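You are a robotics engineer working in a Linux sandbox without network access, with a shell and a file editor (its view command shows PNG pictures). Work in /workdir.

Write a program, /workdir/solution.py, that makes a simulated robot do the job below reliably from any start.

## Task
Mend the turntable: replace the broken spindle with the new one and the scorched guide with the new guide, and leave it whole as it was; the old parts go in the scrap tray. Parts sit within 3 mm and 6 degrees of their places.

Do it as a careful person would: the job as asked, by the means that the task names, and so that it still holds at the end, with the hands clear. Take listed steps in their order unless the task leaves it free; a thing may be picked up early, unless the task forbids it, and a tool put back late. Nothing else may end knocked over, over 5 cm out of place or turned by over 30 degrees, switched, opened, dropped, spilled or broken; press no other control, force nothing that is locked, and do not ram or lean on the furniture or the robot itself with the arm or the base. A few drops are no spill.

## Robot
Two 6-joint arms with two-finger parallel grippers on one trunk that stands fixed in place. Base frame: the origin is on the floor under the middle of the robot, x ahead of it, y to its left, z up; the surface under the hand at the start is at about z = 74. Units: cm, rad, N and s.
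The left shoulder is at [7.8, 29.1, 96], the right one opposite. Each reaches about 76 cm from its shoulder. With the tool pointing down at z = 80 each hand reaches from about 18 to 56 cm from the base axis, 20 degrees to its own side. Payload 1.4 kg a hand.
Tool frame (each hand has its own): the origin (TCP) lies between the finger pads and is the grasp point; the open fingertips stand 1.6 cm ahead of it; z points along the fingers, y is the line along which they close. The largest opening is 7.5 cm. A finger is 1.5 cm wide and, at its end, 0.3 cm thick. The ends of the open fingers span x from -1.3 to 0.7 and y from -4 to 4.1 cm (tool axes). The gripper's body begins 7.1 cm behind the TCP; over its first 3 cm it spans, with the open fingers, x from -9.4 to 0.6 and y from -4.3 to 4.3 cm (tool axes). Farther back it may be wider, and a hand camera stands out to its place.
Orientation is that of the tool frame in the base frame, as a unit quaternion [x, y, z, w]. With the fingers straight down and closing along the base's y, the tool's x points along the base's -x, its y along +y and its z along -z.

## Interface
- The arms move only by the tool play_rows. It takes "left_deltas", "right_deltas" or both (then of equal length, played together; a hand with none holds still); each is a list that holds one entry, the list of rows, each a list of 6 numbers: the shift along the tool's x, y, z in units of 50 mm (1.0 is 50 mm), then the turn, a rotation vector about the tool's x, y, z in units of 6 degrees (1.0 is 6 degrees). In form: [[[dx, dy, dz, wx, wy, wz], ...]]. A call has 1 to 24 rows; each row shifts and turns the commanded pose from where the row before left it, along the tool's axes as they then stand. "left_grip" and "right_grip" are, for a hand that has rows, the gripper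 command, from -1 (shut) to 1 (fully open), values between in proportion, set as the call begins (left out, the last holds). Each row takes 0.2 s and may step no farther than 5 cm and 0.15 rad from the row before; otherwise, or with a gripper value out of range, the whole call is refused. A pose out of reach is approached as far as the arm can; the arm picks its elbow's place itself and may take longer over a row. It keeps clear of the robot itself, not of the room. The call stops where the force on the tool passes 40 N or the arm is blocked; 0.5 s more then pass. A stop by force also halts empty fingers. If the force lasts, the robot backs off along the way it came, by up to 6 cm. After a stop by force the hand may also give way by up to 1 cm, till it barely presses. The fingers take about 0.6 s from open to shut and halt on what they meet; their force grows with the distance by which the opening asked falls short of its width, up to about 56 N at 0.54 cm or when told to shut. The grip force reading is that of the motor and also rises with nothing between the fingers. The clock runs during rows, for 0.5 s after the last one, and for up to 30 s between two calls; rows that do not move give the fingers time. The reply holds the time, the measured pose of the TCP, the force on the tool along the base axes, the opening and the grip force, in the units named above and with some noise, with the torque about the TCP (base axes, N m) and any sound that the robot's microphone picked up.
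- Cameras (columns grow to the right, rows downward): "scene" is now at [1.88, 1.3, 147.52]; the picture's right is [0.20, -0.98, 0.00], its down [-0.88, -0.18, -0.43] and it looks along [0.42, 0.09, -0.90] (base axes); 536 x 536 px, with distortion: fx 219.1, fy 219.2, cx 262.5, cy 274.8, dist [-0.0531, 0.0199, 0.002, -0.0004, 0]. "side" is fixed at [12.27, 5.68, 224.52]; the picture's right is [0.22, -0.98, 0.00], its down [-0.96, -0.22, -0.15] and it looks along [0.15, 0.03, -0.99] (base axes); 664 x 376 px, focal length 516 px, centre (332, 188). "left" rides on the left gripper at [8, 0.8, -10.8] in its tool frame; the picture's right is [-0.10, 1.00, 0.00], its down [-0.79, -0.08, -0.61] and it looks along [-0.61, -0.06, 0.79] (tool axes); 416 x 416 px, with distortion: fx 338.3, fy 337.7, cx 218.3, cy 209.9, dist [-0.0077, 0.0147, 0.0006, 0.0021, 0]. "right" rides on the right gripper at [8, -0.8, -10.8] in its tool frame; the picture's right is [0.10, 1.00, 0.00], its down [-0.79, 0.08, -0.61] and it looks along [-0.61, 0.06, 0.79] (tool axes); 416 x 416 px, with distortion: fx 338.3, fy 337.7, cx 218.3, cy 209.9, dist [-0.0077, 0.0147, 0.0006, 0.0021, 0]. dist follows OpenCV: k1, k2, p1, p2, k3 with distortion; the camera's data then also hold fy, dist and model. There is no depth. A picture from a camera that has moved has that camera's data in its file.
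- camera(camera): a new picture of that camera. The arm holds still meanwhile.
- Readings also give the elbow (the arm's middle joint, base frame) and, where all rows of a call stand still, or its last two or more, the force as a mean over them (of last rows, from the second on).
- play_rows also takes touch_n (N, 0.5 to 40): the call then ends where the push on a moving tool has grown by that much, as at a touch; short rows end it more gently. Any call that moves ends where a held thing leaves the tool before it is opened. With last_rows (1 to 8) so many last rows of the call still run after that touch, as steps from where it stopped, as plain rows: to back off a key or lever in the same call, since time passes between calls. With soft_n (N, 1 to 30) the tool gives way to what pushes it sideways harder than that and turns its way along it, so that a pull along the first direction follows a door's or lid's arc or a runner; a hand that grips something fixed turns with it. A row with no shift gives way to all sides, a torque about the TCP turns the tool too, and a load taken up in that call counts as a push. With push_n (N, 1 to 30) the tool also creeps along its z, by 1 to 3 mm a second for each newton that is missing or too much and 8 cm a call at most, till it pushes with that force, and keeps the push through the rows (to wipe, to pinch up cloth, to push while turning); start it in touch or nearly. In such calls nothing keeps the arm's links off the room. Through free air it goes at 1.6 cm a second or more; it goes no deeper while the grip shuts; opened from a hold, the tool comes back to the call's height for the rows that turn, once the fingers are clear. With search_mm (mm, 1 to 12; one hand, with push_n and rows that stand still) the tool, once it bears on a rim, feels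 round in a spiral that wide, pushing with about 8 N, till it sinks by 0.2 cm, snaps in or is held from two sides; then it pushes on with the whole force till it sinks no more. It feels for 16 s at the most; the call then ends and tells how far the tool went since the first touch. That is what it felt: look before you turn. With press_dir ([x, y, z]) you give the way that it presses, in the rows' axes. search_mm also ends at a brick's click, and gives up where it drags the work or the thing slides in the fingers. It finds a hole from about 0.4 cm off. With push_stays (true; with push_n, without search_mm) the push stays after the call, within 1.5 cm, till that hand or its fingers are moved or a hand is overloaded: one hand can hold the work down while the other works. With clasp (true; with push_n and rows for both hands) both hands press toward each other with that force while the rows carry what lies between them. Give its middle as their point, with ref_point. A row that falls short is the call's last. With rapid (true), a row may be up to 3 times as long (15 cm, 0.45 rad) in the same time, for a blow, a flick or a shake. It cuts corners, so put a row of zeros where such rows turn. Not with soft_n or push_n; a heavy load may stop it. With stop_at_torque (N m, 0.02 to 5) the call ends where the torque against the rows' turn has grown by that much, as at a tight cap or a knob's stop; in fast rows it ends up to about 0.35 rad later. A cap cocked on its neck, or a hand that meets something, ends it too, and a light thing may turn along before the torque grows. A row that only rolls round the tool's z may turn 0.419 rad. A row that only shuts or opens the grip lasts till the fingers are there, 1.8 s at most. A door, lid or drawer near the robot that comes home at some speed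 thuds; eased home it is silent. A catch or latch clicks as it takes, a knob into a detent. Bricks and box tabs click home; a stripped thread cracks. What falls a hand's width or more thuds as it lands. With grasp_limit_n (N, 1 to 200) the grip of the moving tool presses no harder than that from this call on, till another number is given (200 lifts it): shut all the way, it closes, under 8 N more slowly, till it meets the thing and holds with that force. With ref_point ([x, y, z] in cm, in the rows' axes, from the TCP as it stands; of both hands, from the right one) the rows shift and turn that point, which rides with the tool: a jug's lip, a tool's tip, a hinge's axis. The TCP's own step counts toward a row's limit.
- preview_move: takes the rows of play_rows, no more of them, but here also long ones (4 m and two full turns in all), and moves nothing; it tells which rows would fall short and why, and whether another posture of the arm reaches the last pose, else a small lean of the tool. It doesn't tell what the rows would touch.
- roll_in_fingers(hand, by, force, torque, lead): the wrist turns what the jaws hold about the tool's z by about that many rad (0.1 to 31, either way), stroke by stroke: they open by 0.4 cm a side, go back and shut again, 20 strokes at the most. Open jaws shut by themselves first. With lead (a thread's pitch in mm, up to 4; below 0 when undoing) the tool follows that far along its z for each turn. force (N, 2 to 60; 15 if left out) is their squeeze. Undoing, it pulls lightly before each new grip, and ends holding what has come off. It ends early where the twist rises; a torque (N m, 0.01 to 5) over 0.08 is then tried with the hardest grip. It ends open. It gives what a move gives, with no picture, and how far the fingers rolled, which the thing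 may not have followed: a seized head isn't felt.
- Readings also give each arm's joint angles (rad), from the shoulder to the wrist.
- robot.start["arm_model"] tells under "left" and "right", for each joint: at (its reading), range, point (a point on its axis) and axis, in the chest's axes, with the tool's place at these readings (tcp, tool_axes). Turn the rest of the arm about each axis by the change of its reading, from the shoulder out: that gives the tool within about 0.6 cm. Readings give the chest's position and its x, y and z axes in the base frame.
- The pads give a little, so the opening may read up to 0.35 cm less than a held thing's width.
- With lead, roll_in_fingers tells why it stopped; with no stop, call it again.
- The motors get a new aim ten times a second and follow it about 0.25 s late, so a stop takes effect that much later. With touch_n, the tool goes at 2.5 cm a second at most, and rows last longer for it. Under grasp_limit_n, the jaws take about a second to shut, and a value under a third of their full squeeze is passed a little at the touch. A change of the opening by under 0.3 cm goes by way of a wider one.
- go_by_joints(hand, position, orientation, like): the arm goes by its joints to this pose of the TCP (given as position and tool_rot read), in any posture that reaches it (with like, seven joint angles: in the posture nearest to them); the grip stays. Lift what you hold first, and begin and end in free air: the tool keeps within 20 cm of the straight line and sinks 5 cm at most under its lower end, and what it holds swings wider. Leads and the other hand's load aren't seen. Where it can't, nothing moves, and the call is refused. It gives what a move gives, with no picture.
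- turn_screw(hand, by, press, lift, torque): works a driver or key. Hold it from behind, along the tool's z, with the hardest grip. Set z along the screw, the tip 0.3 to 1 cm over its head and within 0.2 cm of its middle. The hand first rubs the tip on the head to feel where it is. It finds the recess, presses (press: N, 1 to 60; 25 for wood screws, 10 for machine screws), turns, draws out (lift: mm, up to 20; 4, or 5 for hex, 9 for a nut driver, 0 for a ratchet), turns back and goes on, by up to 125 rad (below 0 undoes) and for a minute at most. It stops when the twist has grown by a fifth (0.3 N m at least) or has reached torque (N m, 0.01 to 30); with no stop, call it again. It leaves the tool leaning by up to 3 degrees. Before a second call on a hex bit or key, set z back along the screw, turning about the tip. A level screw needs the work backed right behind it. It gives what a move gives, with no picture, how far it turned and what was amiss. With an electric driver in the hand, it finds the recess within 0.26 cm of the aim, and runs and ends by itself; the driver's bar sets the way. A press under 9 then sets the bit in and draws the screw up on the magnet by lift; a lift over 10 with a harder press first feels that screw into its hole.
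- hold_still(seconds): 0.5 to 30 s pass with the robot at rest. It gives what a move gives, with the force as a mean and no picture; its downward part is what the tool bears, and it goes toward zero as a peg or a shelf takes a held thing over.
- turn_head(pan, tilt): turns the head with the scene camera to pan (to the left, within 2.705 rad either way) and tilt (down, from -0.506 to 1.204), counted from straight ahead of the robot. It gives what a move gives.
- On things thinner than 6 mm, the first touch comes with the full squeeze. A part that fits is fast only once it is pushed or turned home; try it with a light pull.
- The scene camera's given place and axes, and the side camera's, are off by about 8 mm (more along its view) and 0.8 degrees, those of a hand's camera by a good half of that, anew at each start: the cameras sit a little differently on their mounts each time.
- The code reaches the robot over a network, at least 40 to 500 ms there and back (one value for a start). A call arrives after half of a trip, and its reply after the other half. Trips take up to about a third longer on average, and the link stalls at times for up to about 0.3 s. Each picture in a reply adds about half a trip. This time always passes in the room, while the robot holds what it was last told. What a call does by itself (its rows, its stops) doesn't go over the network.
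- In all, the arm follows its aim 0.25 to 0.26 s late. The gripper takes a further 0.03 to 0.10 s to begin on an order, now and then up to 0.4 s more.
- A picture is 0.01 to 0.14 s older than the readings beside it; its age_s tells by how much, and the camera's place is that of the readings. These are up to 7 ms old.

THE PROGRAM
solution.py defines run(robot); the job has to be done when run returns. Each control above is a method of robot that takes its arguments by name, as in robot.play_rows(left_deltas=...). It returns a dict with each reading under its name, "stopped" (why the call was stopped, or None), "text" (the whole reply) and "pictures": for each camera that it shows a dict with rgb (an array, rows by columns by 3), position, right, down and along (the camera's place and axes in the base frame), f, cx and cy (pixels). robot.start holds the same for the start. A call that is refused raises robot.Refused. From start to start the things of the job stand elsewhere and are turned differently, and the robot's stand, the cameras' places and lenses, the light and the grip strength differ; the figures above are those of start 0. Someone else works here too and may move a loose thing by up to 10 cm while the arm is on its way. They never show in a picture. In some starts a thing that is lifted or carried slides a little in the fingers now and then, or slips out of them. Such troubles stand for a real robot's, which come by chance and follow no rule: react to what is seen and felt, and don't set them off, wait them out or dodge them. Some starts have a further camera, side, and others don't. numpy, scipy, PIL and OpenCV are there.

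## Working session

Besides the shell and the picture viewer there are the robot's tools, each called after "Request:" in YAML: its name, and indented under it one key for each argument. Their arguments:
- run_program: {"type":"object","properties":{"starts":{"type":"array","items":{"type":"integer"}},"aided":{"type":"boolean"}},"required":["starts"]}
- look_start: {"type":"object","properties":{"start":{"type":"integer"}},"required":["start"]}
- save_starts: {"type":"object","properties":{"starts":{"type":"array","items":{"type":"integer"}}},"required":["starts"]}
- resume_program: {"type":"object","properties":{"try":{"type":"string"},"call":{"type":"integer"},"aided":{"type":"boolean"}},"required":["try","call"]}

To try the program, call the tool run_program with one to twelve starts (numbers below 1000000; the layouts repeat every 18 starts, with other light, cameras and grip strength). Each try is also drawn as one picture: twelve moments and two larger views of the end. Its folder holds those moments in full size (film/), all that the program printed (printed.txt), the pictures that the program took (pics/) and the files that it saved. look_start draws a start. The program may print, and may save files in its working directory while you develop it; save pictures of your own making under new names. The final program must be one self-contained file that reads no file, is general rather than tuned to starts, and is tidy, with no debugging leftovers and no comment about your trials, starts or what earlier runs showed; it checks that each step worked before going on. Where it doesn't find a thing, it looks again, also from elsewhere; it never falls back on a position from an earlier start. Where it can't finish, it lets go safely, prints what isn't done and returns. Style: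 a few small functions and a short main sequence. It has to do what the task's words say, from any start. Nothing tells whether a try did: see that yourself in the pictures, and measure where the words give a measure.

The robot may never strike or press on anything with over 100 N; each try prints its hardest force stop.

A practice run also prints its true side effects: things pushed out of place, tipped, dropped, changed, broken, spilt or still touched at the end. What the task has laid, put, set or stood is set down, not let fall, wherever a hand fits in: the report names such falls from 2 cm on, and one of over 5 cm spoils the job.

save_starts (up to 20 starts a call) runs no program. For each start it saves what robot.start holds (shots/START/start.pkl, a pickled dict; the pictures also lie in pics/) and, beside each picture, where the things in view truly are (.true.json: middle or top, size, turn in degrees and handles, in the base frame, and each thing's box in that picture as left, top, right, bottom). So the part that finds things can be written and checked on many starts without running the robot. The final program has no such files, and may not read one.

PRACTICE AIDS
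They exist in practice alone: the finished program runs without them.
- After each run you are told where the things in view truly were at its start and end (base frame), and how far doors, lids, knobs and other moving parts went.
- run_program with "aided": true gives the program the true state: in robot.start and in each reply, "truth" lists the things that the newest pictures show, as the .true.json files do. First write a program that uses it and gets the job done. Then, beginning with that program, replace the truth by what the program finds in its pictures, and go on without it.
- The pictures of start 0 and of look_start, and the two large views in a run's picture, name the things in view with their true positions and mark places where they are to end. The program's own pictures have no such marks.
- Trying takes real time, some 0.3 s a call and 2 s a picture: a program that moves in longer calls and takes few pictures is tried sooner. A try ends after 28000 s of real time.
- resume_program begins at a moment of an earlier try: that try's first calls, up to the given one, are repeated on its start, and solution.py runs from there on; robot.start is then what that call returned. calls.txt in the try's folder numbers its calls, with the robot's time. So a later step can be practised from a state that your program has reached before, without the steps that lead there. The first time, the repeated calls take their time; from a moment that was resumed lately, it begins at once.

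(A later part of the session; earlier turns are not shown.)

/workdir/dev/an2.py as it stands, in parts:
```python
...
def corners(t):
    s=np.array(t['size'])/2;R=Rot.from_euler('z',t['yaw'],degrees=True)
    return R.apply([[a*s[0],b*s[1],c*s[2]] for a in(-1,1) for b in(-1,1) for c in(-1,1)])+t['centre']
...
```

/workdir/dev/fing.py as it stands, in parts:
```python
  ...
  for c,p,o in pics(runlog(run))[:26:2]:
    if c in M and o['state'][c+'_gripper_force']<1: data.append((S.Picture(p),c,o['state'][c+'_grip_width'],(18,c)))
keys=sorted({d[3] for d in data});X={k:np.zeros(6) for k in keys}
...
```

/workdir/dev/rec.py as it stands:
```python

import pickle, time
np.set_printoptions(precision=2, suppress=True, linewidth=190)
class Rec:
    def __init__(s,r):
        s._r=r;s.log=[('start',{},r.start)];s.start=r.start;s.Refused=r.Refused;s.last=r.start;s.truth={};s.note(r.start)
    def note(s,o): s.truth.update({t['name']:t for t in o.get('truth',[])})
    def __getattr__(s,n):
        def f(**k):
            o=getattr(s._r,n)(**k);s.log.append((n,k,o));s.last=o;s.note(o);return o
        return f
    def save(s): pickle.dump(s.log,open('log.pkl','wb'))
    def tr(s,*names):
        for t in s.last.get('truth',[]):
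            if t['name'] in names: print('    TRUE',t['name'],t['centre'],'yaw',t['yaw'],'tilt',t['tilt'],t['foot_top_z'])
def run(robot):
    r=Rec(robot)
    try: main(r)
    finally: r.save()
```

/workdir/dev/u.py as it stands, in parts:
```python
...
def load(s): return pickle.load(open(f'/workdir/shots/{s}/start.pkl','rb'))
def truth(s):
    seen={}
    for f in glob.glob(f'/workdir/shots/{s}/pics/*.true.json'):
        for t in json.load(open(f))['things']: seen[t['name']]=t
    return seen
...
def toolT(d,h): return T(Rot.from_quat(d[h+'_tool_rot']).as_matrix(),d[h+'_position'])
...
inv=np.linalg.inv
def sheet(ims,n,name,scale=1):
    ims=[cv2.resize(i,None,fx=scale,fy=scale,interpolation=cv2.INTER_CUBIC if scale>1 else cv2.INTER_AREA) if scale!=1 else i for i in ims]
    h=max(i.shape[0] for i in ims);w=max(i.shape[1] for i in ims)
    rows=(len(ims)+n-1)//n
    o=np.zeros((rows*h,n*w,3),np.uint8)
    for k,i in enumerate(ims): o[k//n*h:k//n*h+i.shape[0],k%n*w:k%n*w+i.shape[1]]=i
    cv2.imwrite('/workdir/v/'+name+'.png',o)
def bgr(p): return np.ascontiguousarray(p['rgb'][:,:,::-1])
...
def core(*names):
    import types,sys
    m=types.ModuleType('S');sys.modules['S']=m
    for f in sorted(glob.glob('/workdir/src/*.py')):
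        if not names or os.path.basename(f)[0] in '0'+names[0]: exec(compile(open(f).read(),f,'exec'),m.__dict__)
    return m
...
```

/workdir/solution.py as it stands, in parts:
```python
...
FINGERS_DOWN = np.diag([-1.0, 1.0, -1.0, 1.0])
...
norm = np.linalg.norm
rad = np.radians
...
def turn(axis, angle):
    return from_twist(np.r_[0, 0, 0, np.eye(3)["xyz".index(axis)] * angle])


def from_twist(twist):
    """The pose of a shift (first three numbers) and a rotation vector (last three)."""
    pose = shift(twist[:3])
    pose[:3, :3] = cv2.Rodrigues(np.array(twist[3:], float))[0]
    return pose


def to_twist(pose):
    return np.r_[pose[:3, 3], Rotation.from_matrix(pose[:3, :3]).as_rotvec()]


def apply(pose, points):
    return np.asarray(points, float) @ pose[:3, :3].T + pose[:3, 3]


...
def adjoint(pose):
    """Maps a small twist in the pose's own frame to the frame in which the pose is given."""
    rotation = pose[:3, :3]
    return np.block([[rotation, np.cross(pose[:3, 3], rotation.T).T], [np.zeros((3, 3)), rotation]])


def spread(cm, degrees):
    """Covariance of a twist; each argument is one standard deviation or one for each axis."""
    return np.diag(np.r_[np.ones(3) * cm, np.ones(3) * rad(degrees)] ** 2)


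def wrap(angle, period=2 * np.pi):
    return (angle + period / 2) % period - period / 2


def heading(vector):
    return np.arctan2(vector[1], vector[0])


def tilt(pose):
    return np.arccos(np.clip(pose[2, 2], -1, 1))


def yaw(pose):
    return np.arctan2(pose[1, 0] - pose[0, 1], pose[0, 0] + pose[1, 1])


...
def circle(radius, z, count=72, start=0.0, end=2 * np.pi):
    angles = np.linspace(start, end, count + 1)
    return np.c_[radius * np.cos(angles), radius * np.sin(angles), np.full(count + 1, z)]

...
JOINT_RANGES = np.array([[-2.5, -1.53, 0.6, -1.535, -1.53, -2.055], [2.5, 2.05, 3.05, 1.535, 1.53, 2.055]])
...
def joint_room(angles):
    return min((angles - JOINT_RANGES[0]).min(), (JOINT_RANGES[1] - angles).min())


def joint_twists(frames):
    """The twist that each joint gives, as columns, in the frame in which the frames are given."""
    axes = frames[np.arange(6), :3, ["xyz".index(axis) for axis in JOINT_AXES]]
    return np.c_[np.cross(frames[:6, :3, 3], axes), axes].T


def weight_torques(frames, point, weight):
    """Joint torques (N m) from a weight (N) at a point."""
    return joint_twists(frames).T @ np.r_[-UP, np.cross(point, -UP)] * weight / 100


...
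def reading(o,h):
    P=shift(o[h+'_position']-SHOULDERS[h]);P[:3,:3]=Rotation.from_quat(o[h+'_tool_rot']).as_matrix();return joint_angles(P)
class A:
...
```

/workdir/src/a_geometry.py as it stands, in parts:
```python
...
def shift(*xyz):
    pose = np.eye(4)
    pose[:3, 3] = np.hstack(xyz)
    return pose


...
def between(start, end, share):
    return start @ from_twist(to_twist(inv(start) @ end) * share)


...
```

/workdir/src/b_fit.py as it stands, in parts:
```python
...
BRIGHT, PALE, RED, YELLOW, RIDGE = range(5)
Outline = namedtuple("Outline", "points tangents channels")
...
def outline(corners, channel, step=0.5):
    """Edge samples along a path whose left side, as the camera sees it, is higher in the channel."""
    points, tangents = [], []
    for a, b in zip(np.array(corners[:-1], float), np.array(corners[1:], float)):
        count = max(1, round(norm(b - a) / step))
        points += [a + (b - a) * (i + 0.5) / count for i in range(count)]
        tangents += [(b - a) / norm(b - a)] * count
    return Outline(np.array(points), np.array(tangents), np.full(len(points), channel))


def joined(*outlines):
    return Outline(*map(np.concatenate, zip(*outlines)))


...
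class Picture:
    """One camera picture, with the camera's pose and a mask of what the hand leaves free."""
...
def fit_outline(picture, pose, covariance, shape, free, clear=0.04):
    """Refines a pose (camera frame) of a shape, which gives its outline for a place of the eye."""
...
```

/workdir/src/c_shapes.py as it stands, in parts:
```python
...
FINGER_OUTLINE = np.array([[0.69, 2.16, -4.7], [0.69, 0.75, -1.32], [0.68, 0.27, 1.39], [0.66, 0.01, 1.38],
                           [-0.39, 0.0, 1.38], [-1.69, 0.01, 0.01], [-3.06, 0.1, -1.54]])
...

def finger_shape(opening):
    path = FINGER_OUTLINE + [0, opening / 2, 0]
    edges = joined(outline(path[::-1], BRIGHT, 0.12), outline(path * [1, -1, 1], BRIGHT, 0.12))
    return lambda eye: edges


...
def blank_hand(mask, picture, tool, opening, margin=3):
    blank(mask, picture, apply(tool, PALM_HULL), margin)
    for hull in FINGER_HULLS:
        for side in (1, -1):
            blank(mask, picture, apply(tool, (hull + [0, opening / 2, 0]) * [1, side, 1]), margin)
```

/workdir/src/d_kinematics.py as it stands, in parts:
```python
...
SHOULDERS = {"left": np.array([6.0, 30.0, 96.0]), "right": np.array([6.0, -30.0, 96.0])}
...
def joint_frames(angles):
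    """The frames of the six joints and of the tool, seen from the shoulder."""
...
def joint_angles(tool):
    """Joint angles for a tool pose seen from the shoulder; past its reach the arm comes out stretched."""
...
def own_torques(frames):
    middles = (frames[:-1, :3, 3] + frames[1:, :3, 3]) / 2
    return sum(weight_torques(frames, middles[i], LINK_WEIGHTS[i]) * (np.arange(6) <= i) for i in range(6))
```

```bash
cd /workdir; head -18 runs/015_start3/printed.txt
```

```text
ff dq [-645.  529. -284. -593.    9. -533.] err [ -3.  12. -29.  13.   6.  -2.] pos [ 0.35 -0.3   0.19] deg 0.43
0 1 15
[[  4.7   7.    8.1   9.1  11.5  13.9  14.3  14.9  15.3  19.3  19.7  19.9  20.2  21.9  22.3  22.5]
 [ 11.4  11.4  11.2  11.9  10.7  13.6  13.5  13.8  13.2  12.9  12.4  12.4  12.3  12.3  12.3  12.2]
 [-27.6 -27.3 -26.8 -28.1 -16.1 -15.7 -15.5 -16.4 -15.7 -15.1 -13.9 -13.8 -13.8 -14.2 -14.1 -14. ]
 [ 12.7  12.3  12.1  12.7  10.1  15.   14.9  15.6  15.5  15.2  14.5  14.4  14.4  14.9  14.8  14.8]]
1 1.5 50
[[25.2 29.8 30.9 31.  31.  34.2 34.  37.  37.5 37.1 37.3 38.  40.3 49.1 49.5 50. ]
 [-6.1 -8.6 -5.3 -3.1 -1.  -6.2 -4.9 -4.1 -0.5  0.6  1.1  5.5  1.4  1.8  1.1  0.5]
 [ 8.  10.2  5.8  3.5  1.5  5.4  4.4  4.4  0.4 -0.3 -1.  -1.8  2.   2.6  2.9  2.9]]
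2 2 60
[[-15.7 -16.  -16.5 -16.3 -14.7 -14.5 -14.1 -14.8 -15.1 -14.6 -13.  -13.5 -14.1 -14.7 -15.1 -14.4]
 [ 35.2  40.1  51.1  57.3  55.5  55.5  62.7  68.   68.9  72.   69.9  72.   80.   82.3  83.1  85.4]
 [  6.    3.6   3.1   2.8   5.    4.8   5.2   4.6   3.9   4.5   7.    5.4   4.    2.3   1.9   2.9]]
4 2 30
[[-13.2 -13.5 -13.8 -13.8 -12.3 -12.5 -14.5 -12.7 -12.7 -12.9 -12.9 -13.  -13.4 -13.2 -13.6 -11.1]
 [ -6.2  -5.3  -4.3  -3.4  -6.1  -5.4  -1.6  -4.5  -4.5  -2.7  -2.7  -2.9  -2.1  -2.   -1.2  -5.5]
 [  5.    4.2   3.3   2.4   5.4   4.8   1.    4.    4.    2.3   2.3   2.5   2.1   1.8   1.4   5. ]
```

```bash
cd /workdir/dev; cat > t.py <<'E'
from u import *
S=core('abcd')
D=pickle.load(open('ba1.pkl','rb'));R=[]
for a,b in zip(D,D[1:]):
    if (a['run'],a['h'])!=(b['run'],b['h']): continue
    sh=inv(S.shift(S.SHOULDERS[b['h']]));A,B=sh@a['o']['cmd'],sh@b['o']['cmd']
    qc=S.joint_angles(B);d=qc-S.joint_angles(S.between(A,B,.75));d2=qc-S.joint_angles(S.between(A,B,.97));q=S.joint_angles(sh@toolT(b['o'],b['h']))
    R.append((np.where(d*d2>0,d,0),qc-q,S.own_torques(S.joint_frames(q)),np.full(6,len(R)//31)))
d,lag,tau,k=np.array(R).transpose(1,0,2)
for j in range(6):
    m=abs(d[:,j])>.04;s=np.sign(d[m,j]);X=np.c_[s,s*abs(tau[m,j]),1+0*s,tau[m,j]];c=np.linalg.lstsq(X,lag[m,j]*1e3,rcond=1e-3)[0];e=lag[m,j]*1e3-X@c
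    per=np.array([np.linalg.lstsq(np.c_[s,1+0*s][k[m,j]==i],e[k[m,j]==i],rcond=None)[0] for i in range(10)])
    e2=e-per[k[m,j].astype(int),0]*s-per[k[m,j].astype(int),1]
    print(j,m.sum(),'band,band/Nm,bias,bias/Nm',c.round(1),'tau',np.percentile(tau[m,j],[10,90]).round(2),'sd %.1f %.1f'%(e.std(),e2.std()),'\n    band',per[:,0].round(0),'bias',per[:,1].round(0))
E
python t.py
```

```text
0 239 band,band/Nm,bias,bias/Nm [4.1 0.  0.3 0. ] tau [0. 0.] sd 3.3 3.0 
    band [-0. -1. -0. -1.  0. -1.  0.  2.  0. -1.] bias [ 0.  1. -1.  1.  1.  0. -3.  1.  0. -1.]
1 229 band,band/Nm,bias,bias/Nm [ 3.6  1.9  2.7 -0.8] tau [ 4.07 10.06] sd 5.0 4.4 
    band [-0.  0.  0. -0. -0.  2.  1. -1.  1. -1.] bias [ 4. -1. -2. -1.  2.  3. -2. -4.  1. -2.]
2 238 band,band/Nm,bias,bias/Nm [14.2  0.1 -5.2  0.6] tau [5.1  5.83] sd 7.4 6.5 
    band [ 1. -1.  0. -0. -2.  1.  1. -1.  1. -0.] bias [-3.  2. -2.  2.  2. -7.  1.  6. -2.  4.]
3 241 band,band/Nm,bias,bias/Nm [11.6  3.2 -0.4 -0. ] tau [-0.09  0.64] sd 5.4 4.6 
    band [-0.  1.  0.  0.  1.  1. -2. -2.  2.  1.] bias [ 3. -1.  2. -2.  1.  5. -1. -5. -0. -2.]
4 246 band,band/Nm,bias,bias/Nm [11.   8.9  0.8 -4. ] tau [-0.35  0.32] sd 3.7 3.1 
    band [-2.  3. -0.  0.  0. -1.  2. -1.  1.  0.] bias [-1. -2. -1.  2. -1.  1. -2.  1.  2.  1.]
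5 287 band,band/Nm,bias,bias/Nm [11.2 15.5  1.1 -6.1] tau [-0.07  0.07] sd 4.1 3.4 
    band [-1.  1. -2.  0.  1. -1.  2. -1.  1.  0.] bias [-2.  1. -1.  1.  1.  4. -2.  0. -1. -2.]
```

```bash
cd /workdir/dev; cat > t.py <<'E'
from u import *
for s in range(18):
    t=truth(s);c=np.array(t['glass platter']['centre'])
    g=lambda n:(t[n]['centre'][:2],t[n]['yaw'],t[n]['tilt']) if n in t else None
    print(s,c[:2],'sp',g('new spindle'),'block',g('drilled block'),'guide',g('new guide'), 'side' in load(s)['pictures'])
ims=[]
for s in [5,16,1,8]:
    P=load(s)['pictures'];ims+=[cv2.resize(bgr(P['scene']),(640,420)),cv2.resize(bgr(P.get('side',P['left'])),(664,376))]
sheet(ims[:4]+ims[6:],3,'a')
E
python t.py
```

```text
0 [38.  8.] sp ([25.0, -9.6], 23.0, 0) block ([26.5, -17.0], -90.0, 0) guide ([32.1, 41.1], -68.0, 0) True
1 [38. 13.] sp ([25.9, -21.1], -16.0, 0) block ([26.5, -12.0], -90.0, 0) guide ([35.4, 44.6], -94.0, 0) True
2 [48.  3.] sp ([34.4, -19.8], -156.0, 0) block ([38.1, -22.5], -89.0, 0) guide ([41.9, 36.5], -67.0, 0) True
3 [43.  3.] sp ([28.1, -14.2], -11.0, 0) block ([31.5, -22.0], -90.0, 0) guide ([42.5, 36.9], -68.0, 0) True
4 [48. -7.] sp ([31.6, -26.2], -121.0, 0) block ([36.5, -32.0], -90.0, 0) guide ([52.1, 22.5], -71.0, 0) True
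5 [33. -2.] sp ([21.3, -32.5], 146.0, 0) block ([21.5, -27.0], -90.0, 0) guide ([36.1, 29.0], -84.0, 0) True
6 [43. -2.] sp ([24.8, -23.4], 97.0, 0) block ([31.5, -27.0], -90.0, 0) guide ([44.3, 31.7], -80.0, 0) True
7 [43. 13.] sp ([33.7, -23.4], 0.0, 0) block ([31.5, -12.0], -90.0, 0) guide ([43.3, 41.2], -71.0, 0) True
8 [38. -7.] sp ([25.4, -26.6], -170.0, 0) block ([26.5, -32.0], -90.0, 0) guide ([44.6, 26.1], -39.0, 0) True
9 [43. -7.] sp ([31.1, -40.5], -85.0, 0) block ([31.5, -32.0], -90.0, 0) guide ([44.1, 22.2], -64.0, 0) True
10 [48. 13.] sp ([31.5, -14.1], -95.0, 57) block ([36.2, -15.4], -92.0, 0) guide ([46.1, 42.0], -66.0, 0) True
11 [43.  8.] sp ([30.0, -24.4], 149.0, 0) block ([33.0, -22.6], -101.0, 0) guide ([34.9, 40.6], -69.0, 0) True
12 [48. -7.] sp ([29.2, -25.8], -58.0, 0) block ([36.5, -32.0], -90.0, 0) guide ([41.6, 25.2], -82.0, 0) True
13 [43.  8.] sp ([26.0, -16.7], 6.0, 0) block ([31.5, -17.0], -90.0, 0) guide ([42.5, 39.4], -57.0, 0) True
14 [43.  3.] sp ([29.4, -15.5], 115.0, 0) block ([31.5, -22.0], -90.0, 0) guide ([41.1, 33.1], -84.0, 0) True
15 [48.  3.] sp ([36.1, -31.6], 5.0, 0) block ([36.5, -22.0], -90.0, 0) guide ([50.5, 33.9], -65.0, 0) True
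16 [38. 13.] sp ([25.3, -18.6], 167.0, 0) block ([28.1, -14.9], -100.0, 0) guide ([31.8, 44.0], -80.0, 0) True
17 [43. 13.] sp ([29.5, -10.4], -122.0, 0) block ([28.6, -14.9], -85.0, 0) guide ([36.5, 46.1], -64.0, 0) True
```

View /workdir/v/a.png

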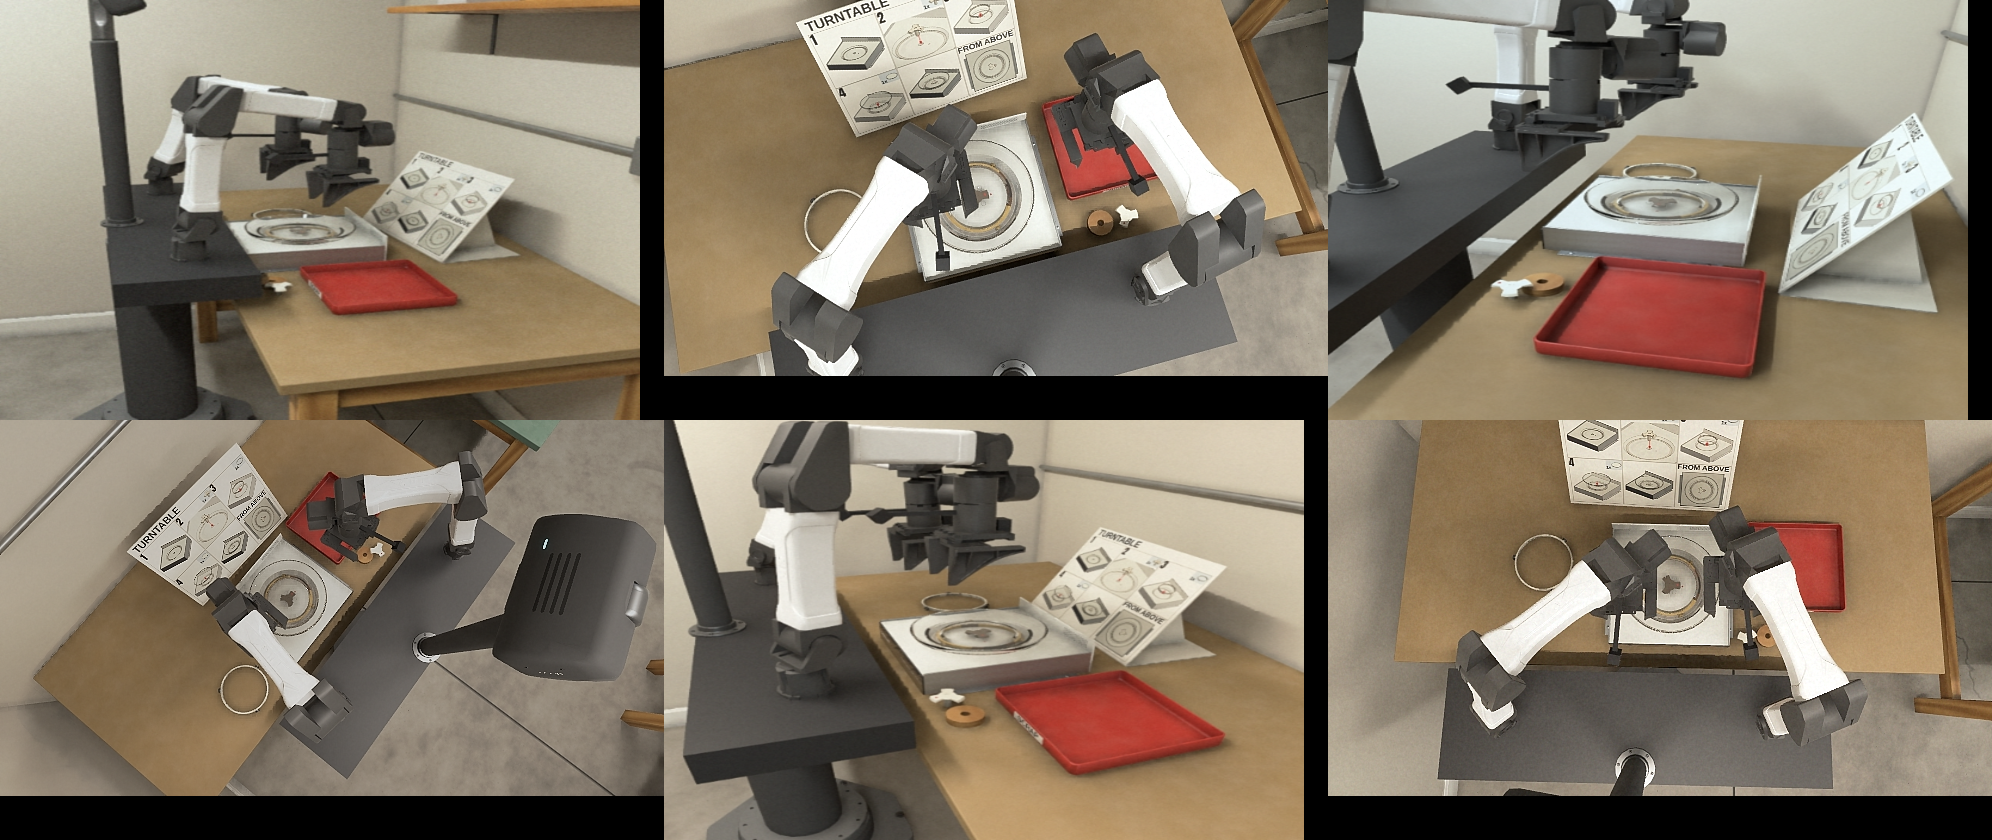

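```bash
cd /workdir; cat > src/e_belief.py <<'E'

# ---------------------------------------------------------------- what is known, and how well

class Belief:
    """One Kalman filter over the arms' errors and the poses of all things."""

    def __init__(self):
        self.mean, self.covariance = np.zeros(0), np.zeros((0, 0))

    def update(self, slopes, prior, change, posterior):
        gain = self.covariance @ slopes.T @ inv(prior)
        self.mean += gain @ change
        self.covariance -= gain @ (prior - posterior) @ gain.T
        self.covariance = (self.covariance + self.covariance.T) / 2


class Unknown:
    """Six numbers of the belief, which may stand for the error of a pose."""

    def __init__(self, belief, pose, covariance):
        self.belief, self.index = belief, slice(len(belief.mean), len(belief.mean) + 6)
        belief.mean, belief.covariance = np.pad(belief.mean, (0, 6)), np.pad(belief.covariance, (0, 6))
        self.reset(pose, covariance)

    def reset(self, pose, covariance):
        self.anchor = pose
        self.loosen(covariance, keep=0.0)

    def loosen(self, covariance, keep=1.0):
        self.belief.mean[self.index] *= keep
        self.belief.covariance[self.index] *= keep
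        self.belief.covariance[:, self.index] *= keep
        self.belief.covariance[self.index, self.index] += covariance

    @property
    def value(self):
        return self.belief.mean[self.index]

    @property
    def local(self):
        return self.anchor @ from_twist(self.value)

    def columns(self, block):
        slopes = np.zeros((6, len(self.belief.mean)))
        slopes[:, self.index] = block
        return slopes


class Thing(Unknown):
    """A thing that rests in the room or rides in the hand of its holder."""

    def __init__(self, belief, name, shape):
        super().__init__(belief, np.eye(4), spread(0, 0))
        self.name, self.shape, self.holder, self.known = name, shape, None, False

    def put(self, pose, covariance, holder=None):
        self.holder, self.known = holder, True
        self.reset(inv(holder.pose) @ pose if holder else pose, covariance)

    @property
    def pose(self):
        return self.holder.pose @ self.local if self.holder else self.local

    def slopes(self):
        return self.columns(adjoint(self.pose)) + (self.holder.slopes() if self.holder else 0)


def measure(picture, thing):
    """Fits the thing's outline near where it is believed to be; gives the fit and the filter's update."""
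    slopes = adjoint(inv(thing.pose)) @ (thing.slopes() - picture.camera.slopes())
    prior = slopes @ thing.belief.covariance @ slopes.T + spread(0.02, 0.1)
    expected = inv(picture.camera.pose) @ thing.pose
    fit = fit_outline(picture, expected, prior, thing.shape, picture.free)
    return fit, (slopes, prior, to_twist(inv(expected) @ fit.pose), fit.covariance)


def observe(picture, thing, share=0.6):
    """Takes the picture into the belief if it shows the thing about where it should be."""
    fit, (slopes, prior, change, posterior) = measure(picture, thing)
    seen = fit.share > share and fit.count > 20 and change @ inv(prior) @ change < 35
    if seen:
        thing.belief.update(slopes, prior, change, posterior)
    return seen
E
cat > src/f_arm.py <<'E'

# ---------------------------------------------------------------- one arm

STIFFNESS = np.array([80.0, 80.0, 80.0, 35.0, 12.0, 10.0])
FRICTION = np.array([4.0, 3.6, 3.6, 11.6, 11.0, 11.0]) / 1000
UNREAD_SAG = rad([0.0, 0.04, 0.0, 0.34, 0.6, 0.6])
PLAY = rad([0.1, 0.0, 0.0, 0.0, 0.0, 0.1])
FULL_OPENING = 7.5


def sweep(start, goal, step):
    """Tool poses seen from the shoulder: round the shoulder, tipping no more than start and goal differ."""
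    first, last = joint_angles(start), joint_angles(goal)
    swing = wrap(heading(goal[:3, 3]) - heading(start[:3, 3]))
    spin = last[0] - first[0] - last[5] + first[5]
    spin += wrap(yaw(goal @ inv(start)) - spin)
    unswung, unspun = apply(turn("z", -swing), goal[:3, 3]), turn("z", -spin) @ goal
    count = int(np.ceil(max(norm(goal[:3, 3] - start[:3, 3]), 28 * np.abs(last - first).max(), 1e-6) / step))
    poses = []
    for share in np.arange(1, count + 1) / count:
        poses.append(turn("z", share * spin) @ between(start, unspun, share))
        poses[-1][:3, 3] = apply(turn("z", share * swing), start[:3, 3] + share * (unswung - start[:3, 3]))
    return poses


def rows_between(start, goal):
    twist = to_twist(inv(start) @ goal)
    count = int(np.ceil(max(norm(twist[:3]) / 4.8, norm(twist[3:]) / 0.145, 1e-6)))
    moves = Rotation.from_rotvec(-np.outer(np.arange(count) / count, twist[3:])).apply(twist[:3])
    return [(np.r_[move / 5, twist[3:] / rad(6)] / count).round(6).tolist() for move in moves]


class Arm:
    """Moves the tool to true poses: it allows for the joints' friction, sag and false readings."""

    def __init__(self, robot, belief, side):
        self.robot, self.side = robot, side
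        self.outward = np.sign(SHOULDERS[side][1])
        lean = np.r_[0, 0, -0.15, rad([-0.38 * self.outward, -0.83, 0])]
        self.shoulder = Unknown(belief, shift(SHOULDERS[side]) @ from_twist(lean), spread([0.5, 0.4, 0.3], 0.3))
        self.offsets = Unknown(belief, np.eye(4), np.diag(rad([0.7, 0.9, 0.7, 1.8, 1.5, 2.8]) ** 2))
        self.offsets.value[:] = rad([0, 0.55, 0.15, 0, 0, 0])
        self.stray = Unknown(belief, np.eye(4), spread(0.1, 0.2))
        self.slack, self.trim, self.load = np.zeros(6), np.zeros(6), (np.zeros(3), 0.0)
        self.command = self.reading = self.tool_reading(robot.start)
        self.angles = joint_angles(self.reading)
        self.opening = robot.start[side + "_grip_width"]
        self.mount = inv(shift(SHOULDERS[side]) @ self.reading) @ Picture(robot.start["pictures"][side]).pose
        self.camera = Thing(belief, "camera", None)
        self.camera.put(self.pose @ self.mount, spread([0.28, 0.28, 0.55], 0.45), self)
        self.fingers = Thing(belief, "fingers", lambda eye: finger_outline(self.opening))
        self.fingers.put(self.pose, spread(0.01, 0.05), self)

    def tool_reading(self, reply):
        tool = shift(reply[self.side + "_position"] - SHOULDERS[self.side])
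        tool[:3, :3] = Rotation.from_quat(reply[self.side + "_tool_rot"]).as_matrix()
        return tool

    def note(self, reading):
        angles = joint_angles(reading)
        keep = np.exp(-norm(angles - self.angles) / 0.8)
        self.stray.loosen((1 - keep ** 2) * spread(0.1, 0.2), keep)
        self.slack = np.clip(self.slack + self.angles - angles, -PLAY, PLAY)
        self.reading, self.angles = reading, angles

    def torques(self, angles):
        """Joint torques from the arm's own weight and from its load."""
        frames = joint_frames(angles)
        return own_torques(frames), weight_torques(frames, apply(frames[-1], self.load[0]), self.load[1])

    def unread(self, angles):
        return self.offsets.value + self.slack + UNREAD_SAG * sum(self.torques(angles))

    @property
    def frames(self):
        return self.shoulder.local @ joint_frames(self.angles + self.unread(self.angles))

    @property
    def pose(self):
        return self.frames[-1] @ self.stray.local

    def slopes(self):
        return (self.shoulder.columns(adjoint(self.shoulder.local)) + self.stray.columns(adjoint(self.pose))
                + self.offsets.columns(joint_twists(self.frames)))

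    def from_shoulder(self, pose):
        return inv(self.shoulder.local) @ pose @ inv(self.stray.local)

    def room(self, pose):
        """How far the joints stay from their limits at this pose."""
        return joint_room(joint_angles(self.from_shoulder(pose)) - self.offsets.value)

    def play(self, rows, **options):
        """Plays rows; tells whether they all ran to their end."""
        for first in range(0, len(rows), 24):
            reply = self.robot.play_rows(**{self.side + "_deltas": [rows[first:first + 24]]}, **options)
            self.note(self.tool_reading(reply))
            self.opening = reply[self.side + "_grip_width"]
            if reply["stopped"] or "out of reach" in reply["text"]:
                self.command = self.reading
                return False
        return True

    def move(self, *goals, step=2.5, press=None, **options):
        """Goes through the goals; with press (N) it ends bearing down on whatever it meets."""
        stations = [self.from_shoulder(pose) for pose in (self.pose, *goals)]
        aims, before, lead = [], self.angles, np.zeros(6)
        for tool in sum((sweep(a, b, step) for a, b in zip(stations, stations[1:])), []):
            angles = joint_angles(tool)
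            angles = angles - self.unread(angles)
            own, load = self.torques(angles)
            lead, before = np.clip(lead + (angles - before) / 0.003, -1, 1), angles
            rest = angles + self.trim - (load + 0.03 * own) / STIFFNESS
            aims.append(rest + lead * (FRICTION + PLAY + 0.15 * np.abs(own + load) / STIFFNESS))
        if press is None:
            aims += [aims[-1], aims[-1], rest]
        else:
            push = weight_torques(joint_frames(angles), tool[:3, 3], press) / STIFFNESS
            aims += list(aims[-1] + np.outer(np.linspace(0, 1, 3 + int(abs(press))), push))
        commands = [self.command] + [joint_frames(np.clip(aim, *JOINT_RANGES))[-1] for aim in aims]
        self.command = commands[-1]
        done = self.play(sum(map(rows_between, commands, commands[1:]), []), **options)
        if done and press is None:
            error = angles - self.angles
            self.trim += error - 0.8 * np.clip(error, -0.01, 0.01)
        return done

    def settle(self, goal, cm=0.15, degrees=1.0, tries=4, step=1.0):
        for _ in range(tries):
            error = to_twist(inv(self.pose) @ goal)
            if norm(error[:3]) < cm and norm(error[3:]) < rad(degrees):
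                return True
            self.move(goal, step=step)
        return False

    def grip(self, opening, force=200):
        self.play([[0.0] * 6] * 2, grasp_limit_n=force, **{self.side + "_grip": 2 * opening / FULL_OPENING - 1})

    def look(self):
        picture = Picture(self.robot.camera(camera=self.side)["pictures"][self.side])
        self.note(shift(-SHOULDERS[self.side]) @ picture.pose @ inv(self.mount))
        picture.camera = self.camera
        return picture
E
python - <<'E'
s=open('src/c_shapes.py').read()
s=s.replace('''def finger_shape(opening):
    path = FINGER_OUTLINE + [0, opening / 2, 0]
    edges = joined(outline(path[::-1], BRIGHT, 0.12), outline(path * [1, -1, 1], BRIGHT, 0.12))
    return lambda eye: edges
''','''def finger_outline(opening):
    path = FINGER_OUTLINE + [0, opening / 2, 0]
    return joined(outline(path[::-1], BRIGHT, 0.12), outline(path * [1, -1, 1], BRIGHT, 0.12))


def base_outline(eye):
    """The base's frame lies on the hub, 5 cm over the table, with x toward the back wall."""
    parts = [outline([[-14.52, 14, 0.36], [-14.52, -14, 0.36]], PALE), outline(circle(9.27, 0.46, 120)[::-1], PALE),
             outline(circle(0.2, 0.18, 10) + [0, -3.1, 0], RED)]
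    for side in (1, -1):
        z = 0.89 if eye[1] * side > 14.75 else 0.31
        parts.append(outline([[14 * side, 14.75 * side, z], [-14 * side, 14.75 * side, z]], PALE))
    return joined(*parts)
''')
open('src/c_shapes.py','w').write(s)
s=open('src/b_fit.py').read()
s=s.replace('''    points, tangents = [], []
    for a, b in zip(np.array(corners[:-1], float), np.array(corners[1:], float)):
        count = max(1, round(norm(b - a) / step))
        points += [a + (b - a) * (i + 0.5) / count for i in range(count)]
        tangents += [(b - a) / norm(b - a)] * count
    return Outline(np.array(points), np.array(tangents), np.full(len(points), channel))
''','''    corners = np.array(corners, float)
    sides = np.diff(corners, axis=0)
    lengths = norm(sides, axis=1)
    counts = np.maximum(1, np.round(lengths / step).astype(int))
    which = np.repeat(np.arange(len(sides)), counts)
    shares = (np.cumsum(counts)[which] - np.arange(len(which)) - 0.5) / counts[which]
    return Outline(corners[which] + shares[:, None] * sides[which], sides[which] / lengths[which, None],
                   np.full(len(which), channel))
''')
open('src/b_fit.py','w').write(s)
E
cat >> dev/rec.py <<'E'
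DBG={'n':0,'obs':[]}
def pstr(P): return '%s yaw %.1f tilt %.1f'%(P[:3,3],np.degrees(yaw(P)),np.degrees(tilt(P)))
_measure,_observe,_look,_move=measure,observe,Arm.look,Arm.move
def measure(picture,thing):
    out=_measure(picture,thing);DBG['m']=out;return out
def observe(picture,thing,*a,**k):
    ok=_observe(picture,thing,*a,**k);fit,(sl,prior,ch,post)=DBG['m']
    DBG['obs'].append(dict(n=picture.n,name=thing.name,ok=ok,fit=fit.pose,share=fit.share,cam=picture.camera.pose,mount=picture.camera.local,pose=thing.pose,prior=prior,change=ch,held=thing.holder and thing.holder.side,opening=picture.camera.holder.opening))
    tr={t['name']:t for t in picture.truth}.get(thing.name)
    print('   pic',picture.n,picture.camera.holder.side[0],thing.name,'OK' if ok else 'NO','%.2f/%d chi %.0f'%(fit.share,fit.count,ch@inv(prior)@ch),pstr(thing.pose),'sd',np.sqrt(np.diag(post))[:3],'TRUE %s %s %s'%(tr['centre'],tr['yaw'],tr['tilt']) if tr else '')
    return ok
def look_(self):
    p=_look(self);p.n=len(self.robot.log)-1;p.truth=self.robot.last.get('truth',[]);self.robot.last['cam']=self.camera.pose;self.robot.last['mount']=self.camera.local;self.robot.last['opening']=self.opening;self.robot.log[0][2]['obs']=DBG['obs'];return p
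def move_(self,*g,**k):
    ok=_move(self,*g,**k);e=to_twist(self.pose@inv(g[-1]));o=self.robot.last
    print('#%d t%.0f'%(len(self.robot.log)-1,o['t']),self.side[0],'to',g[-1][:3,3],'err',self.pose[:3,3]-g[-1][:3,3],np.degrees(e[3:]).round(1),'trim',(self.trim*1e3).round(0),'F',o[self.side+'_contact_force'],'w',self.opening,k.get('press',''),'' if ok else 'STOP %s'%o['stopped'],o.get('sound',''))
    return ok
Arm.look,Arm.move=look_,move_
E
cat > dev/y3.py <<'E'
def tool(p,az,lean=0,side=0): return shift(p)@turn('z',rad(az))@turn('x',rad(side))@turn('y',-rad(lean))@FINGERS_DOWN
def view(p,d,az,lean,side=0):
    R=tool(p,az,lean,side);return R@shift(-np.array([8,0,-10.8])-d*np.array([-.42,0,.91]))
def setup(r,hub):
    B=Belief();L,R=Arm(r,B,'left'),Arm(r,B,'right');base=Thing(B,'base',base_outline);base.put(shift(hub,79),spread(.01,.01))
    return B,L,R,base
def see(a,*things,f=False):
    p=a.look()
    if f: observe(p,a.fingers)
    blank_hand(p.free,p,inv(a.camera.local),a.opening)
    for t in things: observe(p,t)
    return p
def main(r):
    B,L,R,base=setup(r,(38,8));hub=base.pose[:3,3]
    L.move(shift(-3,-3,12)@L.pose);R.move(shift(-3,-3,5)@R.pose);L.grip(7.5);R.grip(7.5)
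    L.move(tool((30,42,97),20));R.move(tool((30,-30,97),0))
    for d,az,lean in [(40,-30,0),(30,-70,10),(24,-40,-15)]: L.move(view(hub,d,az,lean));see(L,base,f=True)
    L.move(tool((30,42,97),20))
    for d,az,lean in [(40,40,0),(30,80,10),(22,50,-10)]: R.move(view(hub,d,az,lean));see(R,base,f=True)
    G=tool((38,8,79.55),60,15)@shift(-.2,.7*1,-1.39)
    R.move(shift(0,0,4)@G);R.grip(5.4);see(R,base)
    L.move(view(hub,26,-50,20));see(L,base)
    R.settle(shift(0,0,2)@G);see(R,base);see(L,base)
E
cat src/[0a-f]*.py dev/rec.py dev/y3.py > solution.py
```

```text
(no output)
```

Request:
resume_program:
  try: "008_start18"
  call: 104
  aided: true

```text
start 18: the program crashed; ended at 105 s after 0 calls; force stops 0; side effects: none; picture: runs/016_start18/film.png
truly, at the start (base frame, cm): new guide middle [32.1, 41.1, 74.7], turned -68.0 degrees; glass platter middle [38.0, 8.0, 81.1], turned -90.0 degrees; new spindle middle [25.0, -9.6, 75.4], turned 23.0 degrees; scrap top [44.5, -24.0, 74.4], turned -90.0 degrees; drilled block middle [26.5, -17.0, 74.8], turned -90.0 degrees; first new guide wheel middle [35.2, 33.7, 74.7], turned to 0.0 degrees (shut 0.0, open 360.0); scrap tray middle [44.5, -24.0, 75.5], turned -90.0 degrees
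truly, at the end (base frame, cm): new guide middle [32.1, 41.1, 74.7], turned -68.0 degrees; glass platter middle [37.5, 62.6, 75.2], turned -4.0 degrees; new spindle middle [25.0, -9.6, 75.4], turned 23.0 degrees; broken spindle middle [38.3, 7.8, 79.0], turned -90.0 degrees; scorched guide middle [37.9, 8.8, 79.4], turned -39.0 degrees; scrap top [44.5, -24.0, 74.4], turned -90.0 degrees; third scorched guide wheel middle [30.5, 5.9, 79.2], turned to 37.9 degrees (shut 0.0, open 360.0); first scorched guide wheel middle [44.2, 3.8, 79.2], turned to -51.1 degrees (shut 0.0, open 360.0); second new guide wheel middle [37.0, 47.4, 74.7], turned to -0.0 degrees (shut 0.0, open 360.0); second scorched guide wheel middle [39.2, 16.7, 79.7], turned to -5.8 degrees (shut 0.0, open 360.0); third new guide wheel middle [24.2, 42.1, 74.7], turned to -0.0 degrees (shut 0.0, open 360.0); drilled block middle [26.5, -17.0, 74.8], turned -90.0 degrees; first new guide wheel middle [35.2, 33.7, 74.7], turned to 0.0 degrees (shut 0.0, open 360.0); scrap tray middle [44.5, -24.0, 75.5], turned -90.0 degrees; leaflet middle [70.8, 14.5, 87.3], turned -103.0 degrees
truly, parts that move: first new guide wheel turns from 0 (shut) to 360 (open) degrees: 0 at the start, 0 to 0 on the way, 0 at the end; third scorched guide wheel turns from 0 (shut) to 360 (open) degrees: 37.9 at the start, 37.9 to 37.9 on the way, 37.9 at the end; first scorched guide wheel turns from 0 (shut) to 360 (open) degrees: -51.1 at the start, -51.1 to -51.1 on the way, -51.1 at the end; second scorched guide wheel turns from 0 (shut) to 360 (open) degrees: -5.8 at the start, -5.8 to -5.8 on the way, -5.8 at the end; third new guide wheel turns from 0 (shut) to 360 (open) degrees: -0 at the start, -0 to -0 on the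 way, -0 at the end; second new guide wheel turns from 0 (shut) to 360 (open) degrees: -0 at the start, -0 to -0 on the way, -0 at the end
Traceback (most recent call last):
  File "solution.py", line 563, in run
    try: main(r)
         ~~~~^^^
  File "solution.py", line 596, in main
    B,L,R,base=setup(r,(38,8));hub=base.pose[:3,3]
               ~~~~~^^^^^^^^^^
  File "solution.py", line 587, in setup
    B=Belief();L,R=Arm(r,B,'left'),Arm(r,B,'right');base=Thing(B,'base',base_outline);base.put(shift(hub,79),spread(.01,.01))
                   ~~~^^^^^^^^^^^^
  File "solution.py", line 450, in __init__
    self.mount = inv(shift(SHOULDERS[side]) @ self.reading) @ Picture(robot.start["pictures"][side]).pose
                                                                      ~~~~~~~~~~~~~~~~~~~~~~~^^^^^^
KeyError: 'left'
```

```bash
cd /workdir; python - <<'E'
s=open('dev/rec.py').read()
s=s.replace("s.note(r.start)\n","s.note(r.start)\n        for h in ('left','right'):\n            if h not in s.start['pictures']: s.start['pictures'][h]=r.camera(camera=h)['pictures'][h]\n")
open('dev/rec.py','w').write(s)
E
cat src/[0a-f]*.py dev/rec.py dev/y3.py > solution.py
```

```text
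(no output)
```

Request:
resume_program:
  try: "008_start18"
  call: 104
  aided: true

```text
start 18: the program ran to its end; ended at 161 s after 31 calls; force stops 0; side effects: none; picture: runs/017_start18/film.png
truly, at the start (base frame, cm): new guide middle [32.1, 41.1, 74.7], turned -68.0 degrees; glass platter middle [38.0, 8.0, 81.1], turned -90.0 degrees; new spindle middle [25.0, -9.6, 75.4], turned 23.0 degrees; scrap top [44.5, -24.0, 74.4], turned -90.0 degrees; drilled block middle [26.5, -17.0, 74.8], turned -90.0 degrees; first new guide wheel middle [35.2, 33.7, 74.7], turned to 0.0 degrees (shut 0.0, open 360.0); scrap tray middle [44.5, -24.0, 75.5], turned -90.0 degrees
truly, at the end (base frame, cm): new guide middle [32.1, 41.1, 74.7], turned -68.0 degrees; glass platter middle [37.5, 62.6, 75.2], turned -4.0 degrees; new spindle middle [25.0, -9.6, 75.4], turned 23.0 degrees; broken spindle middle [38.3, 7.8, 79.0], turned -90.0 degrees; scorched guide middle [37.9, 8.2, 79.2], turned -39.0 degrees; scrap top [44.5, -24.0, 74.4], turned -90.0 degrees; third scorched guide wheel middle [30.4, 5.3, 79.2], turned to 36.1 degrees (shut 0.0, open 360.0); second scorched guide wheel middle [39.1, 16.1, 79.2], turned to -5.7 degrees (shut 0.0, open 360.0); first scorched guide wheel middle [44.1, 3.1, 79.2], turned to -53.6 degrees (shut 0.0, open 360.0); first new guide wheel middle [35.2, 33.7, 74.7], turned to 0.0 degrees (shut 0.0, open 360.0); drilled block middle [26.5, -17.0, 74.8], turned -90.0 degrees; leaflet middle [70.8, 14.5, 87.3], turned -103.0 degrees; scrap tray middle [44.5, -24.0, 75.5], turned -90.0 degrees
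truly, parts that move: first new guide wheel turns from 0 (shut) to 360 (open) degrees: 0 at the start, 0 to 0 on the way, 0 at the end; third scorched guide wheel turns from 0 (shut) to 360 (open) degrees: 37.9 at the start, 36.1 to 37.9 on the way, 36.1 at the end; first scorched guide wheel turns from 0 (shut) to 360 (open) degrees: -51.1 at the start, -53.6 to -51.1 on the way, -53.6 at the end; second scorched guide wheel turns from 0 (shut) to 360 (open) degrees: -5.8 at the start, -5.8 to -5.7 on the way, -5.7 at the end; third new guide wheel turns from 0 (shut) to 360 (open) degrees: -0 at the start, -0 to -0 on the way, -0 at the end; second new guide wheel turns from 0 (shut) to 360 (open) degrees: -0 at the start, -0 to -0 on the way, -0 at the end
176 chi 0 [41.49  6.5  82.99] yaw -52.0 tilt 171.2 sd [0.01 0.01 0.02] 
   pic 12 l base OK 0.95/61 chi 3 [38.  8. 79.] yaw -0.0 tilt 0.0 sd [0.03 0.03 0.03] 
#13 t134 l to [30. 42. 97.] err [1.57 0.89 6.5 ] [ 2.1 -5.9  0.1] trim [ 17.  37. -45. 237.  19.  10.] F [1.3, 1.1, 0.3] w 7.49   
#14 t139 r to [ 31.26   2.34 104.6 ] err [ 2.26  3.32 -9.43] [ 4.3 -3.7 -0.2] trim [  -5.   16. -346.  445.    2.   18.] F [-3.2, -3.8, -2.3] w 7.49   
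   pic 15 r fingers OK 1.00/190 chi 3 [33.48  5.71 95.19] yaw 60.1 tilt 174.2 sd [0.01 0.01 0.03] 
   pic 15 r base OK 1.00/158 chi 1 [38.  8. 79.] yaw -0.0 tilt 0.0 sd [0.02 0.02 0.04] 
#16 t143 r to [36.72  0.72 94.45] err [-0.26  0.21  8.7 ] [ 4.3 -5.2 -0.2] trim [ -6.  39. -55. 240.  -6.  16.] F [1.9, 2.9, 0.8] w 7.49   
   pic 17 r fingers OK 0.91/173 chi 0 [ 36.45   0.94 103.15] yaw 48.1 tilt 164.3 sd [0.01 0.01 0.02] 
   pic 17 r base OK 0.99/183 chi 4 [38.  8. 79.] yaw -0.0 tilt 0.0 sd [0.02 0.04 0.05] 
#18 t146 r to [38.24  8.29 88.3 ] err [-4.3  -6.96 -7.72] [-4.6  1.4  1.9] trim [  -5.   58. -363.  444.  -40.   38.] F [-3.3, -4.8, 7.5] w 7.49   
   pic 19 r fingers OK 0.94/178 chi 0 [33.91  1.37 80.57] yaw 65.8 tilt 165.6 sd [0.01 0.01 0.02] 
   pic 19 r base OK 0.80/37 chi 1 [38.  8. 79.] yaw -0.0 tilt 0.0 sd [0.02 0.02 0.06] 
#20 t149 r to [37.31  8.21 84.94] err [-2.08 -1.64  7.54] [-4.   5.2 -1.3] trim [ -6.  32.  -5.   9. -29.  19.] F [-0.1, -1.5, 0.2] w 7.49   
   pic 22 r base OK 0.99/159 chi 3 [38.  8. 79.] yaw 0.0 tilt 0.0 sd [0.02 0.03 0.03] 
#23 t153 l to [33.41 13.47 90.09] err [-1.92 10.43  3.92] [ 8.7 13.  20.5] trim [ 17.  37. -45. 237.  19.  10.] F [5.0, 3.9, 4.0] w 7.45  STOP None 
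   pic 24 l base OK 0.94/175 chi 9 [38.  8. 79.] yaw -0.0 tilt 0.0 sd [0.02 0.03 0.05] 
#25 t157 r to [37.31  8.21 82.94] err [-0.2   0.12 -0.13] [ 0.   0.6 -0.1] trim [ -6.  30.  -4.   8. -28.  19.] F [-1.2, -2.1, -1.5] w 5.38   
#26 t158 r to [37.31  8.21 82.94] err [-0.24  0.06 -0.29] [ 0.   0.5 -0.1] trim [ -6.  29.  -5.   9. -27.  17.] F [1.7, 1.7, 0.3] w 5.38   
#27 t160 r to [37.31  8.21 82.94] err [-0.19  0.09 -0.04] [ 0.1  0.4 -0.2] trim [ -6.  29.  -5.   8. -26.  16.] F [-2.5, -1.9, -0.7] w 5.38   
#28 t161 r to [37.31  8.21 82.94] err [-0.16  0.07 -0.03] [ 0.2  0.4 -0.2] trim [ -6.  29.  -5.   8. -24.  15.] F [0.6, 0.0, -1.5] w 5.38   
   pic 29 r base OK 1.00/85 chi 3 [38.  8. 79.] yaw 0.0 tilt 0.0 sd [0.03 0.04 0.03] 
   pic 30 l base OK 0.88/162 chi 8 [38.  8. 79.] yaw -0.0 tilt 0.0 sd [0.02 0.03 0.04]
```

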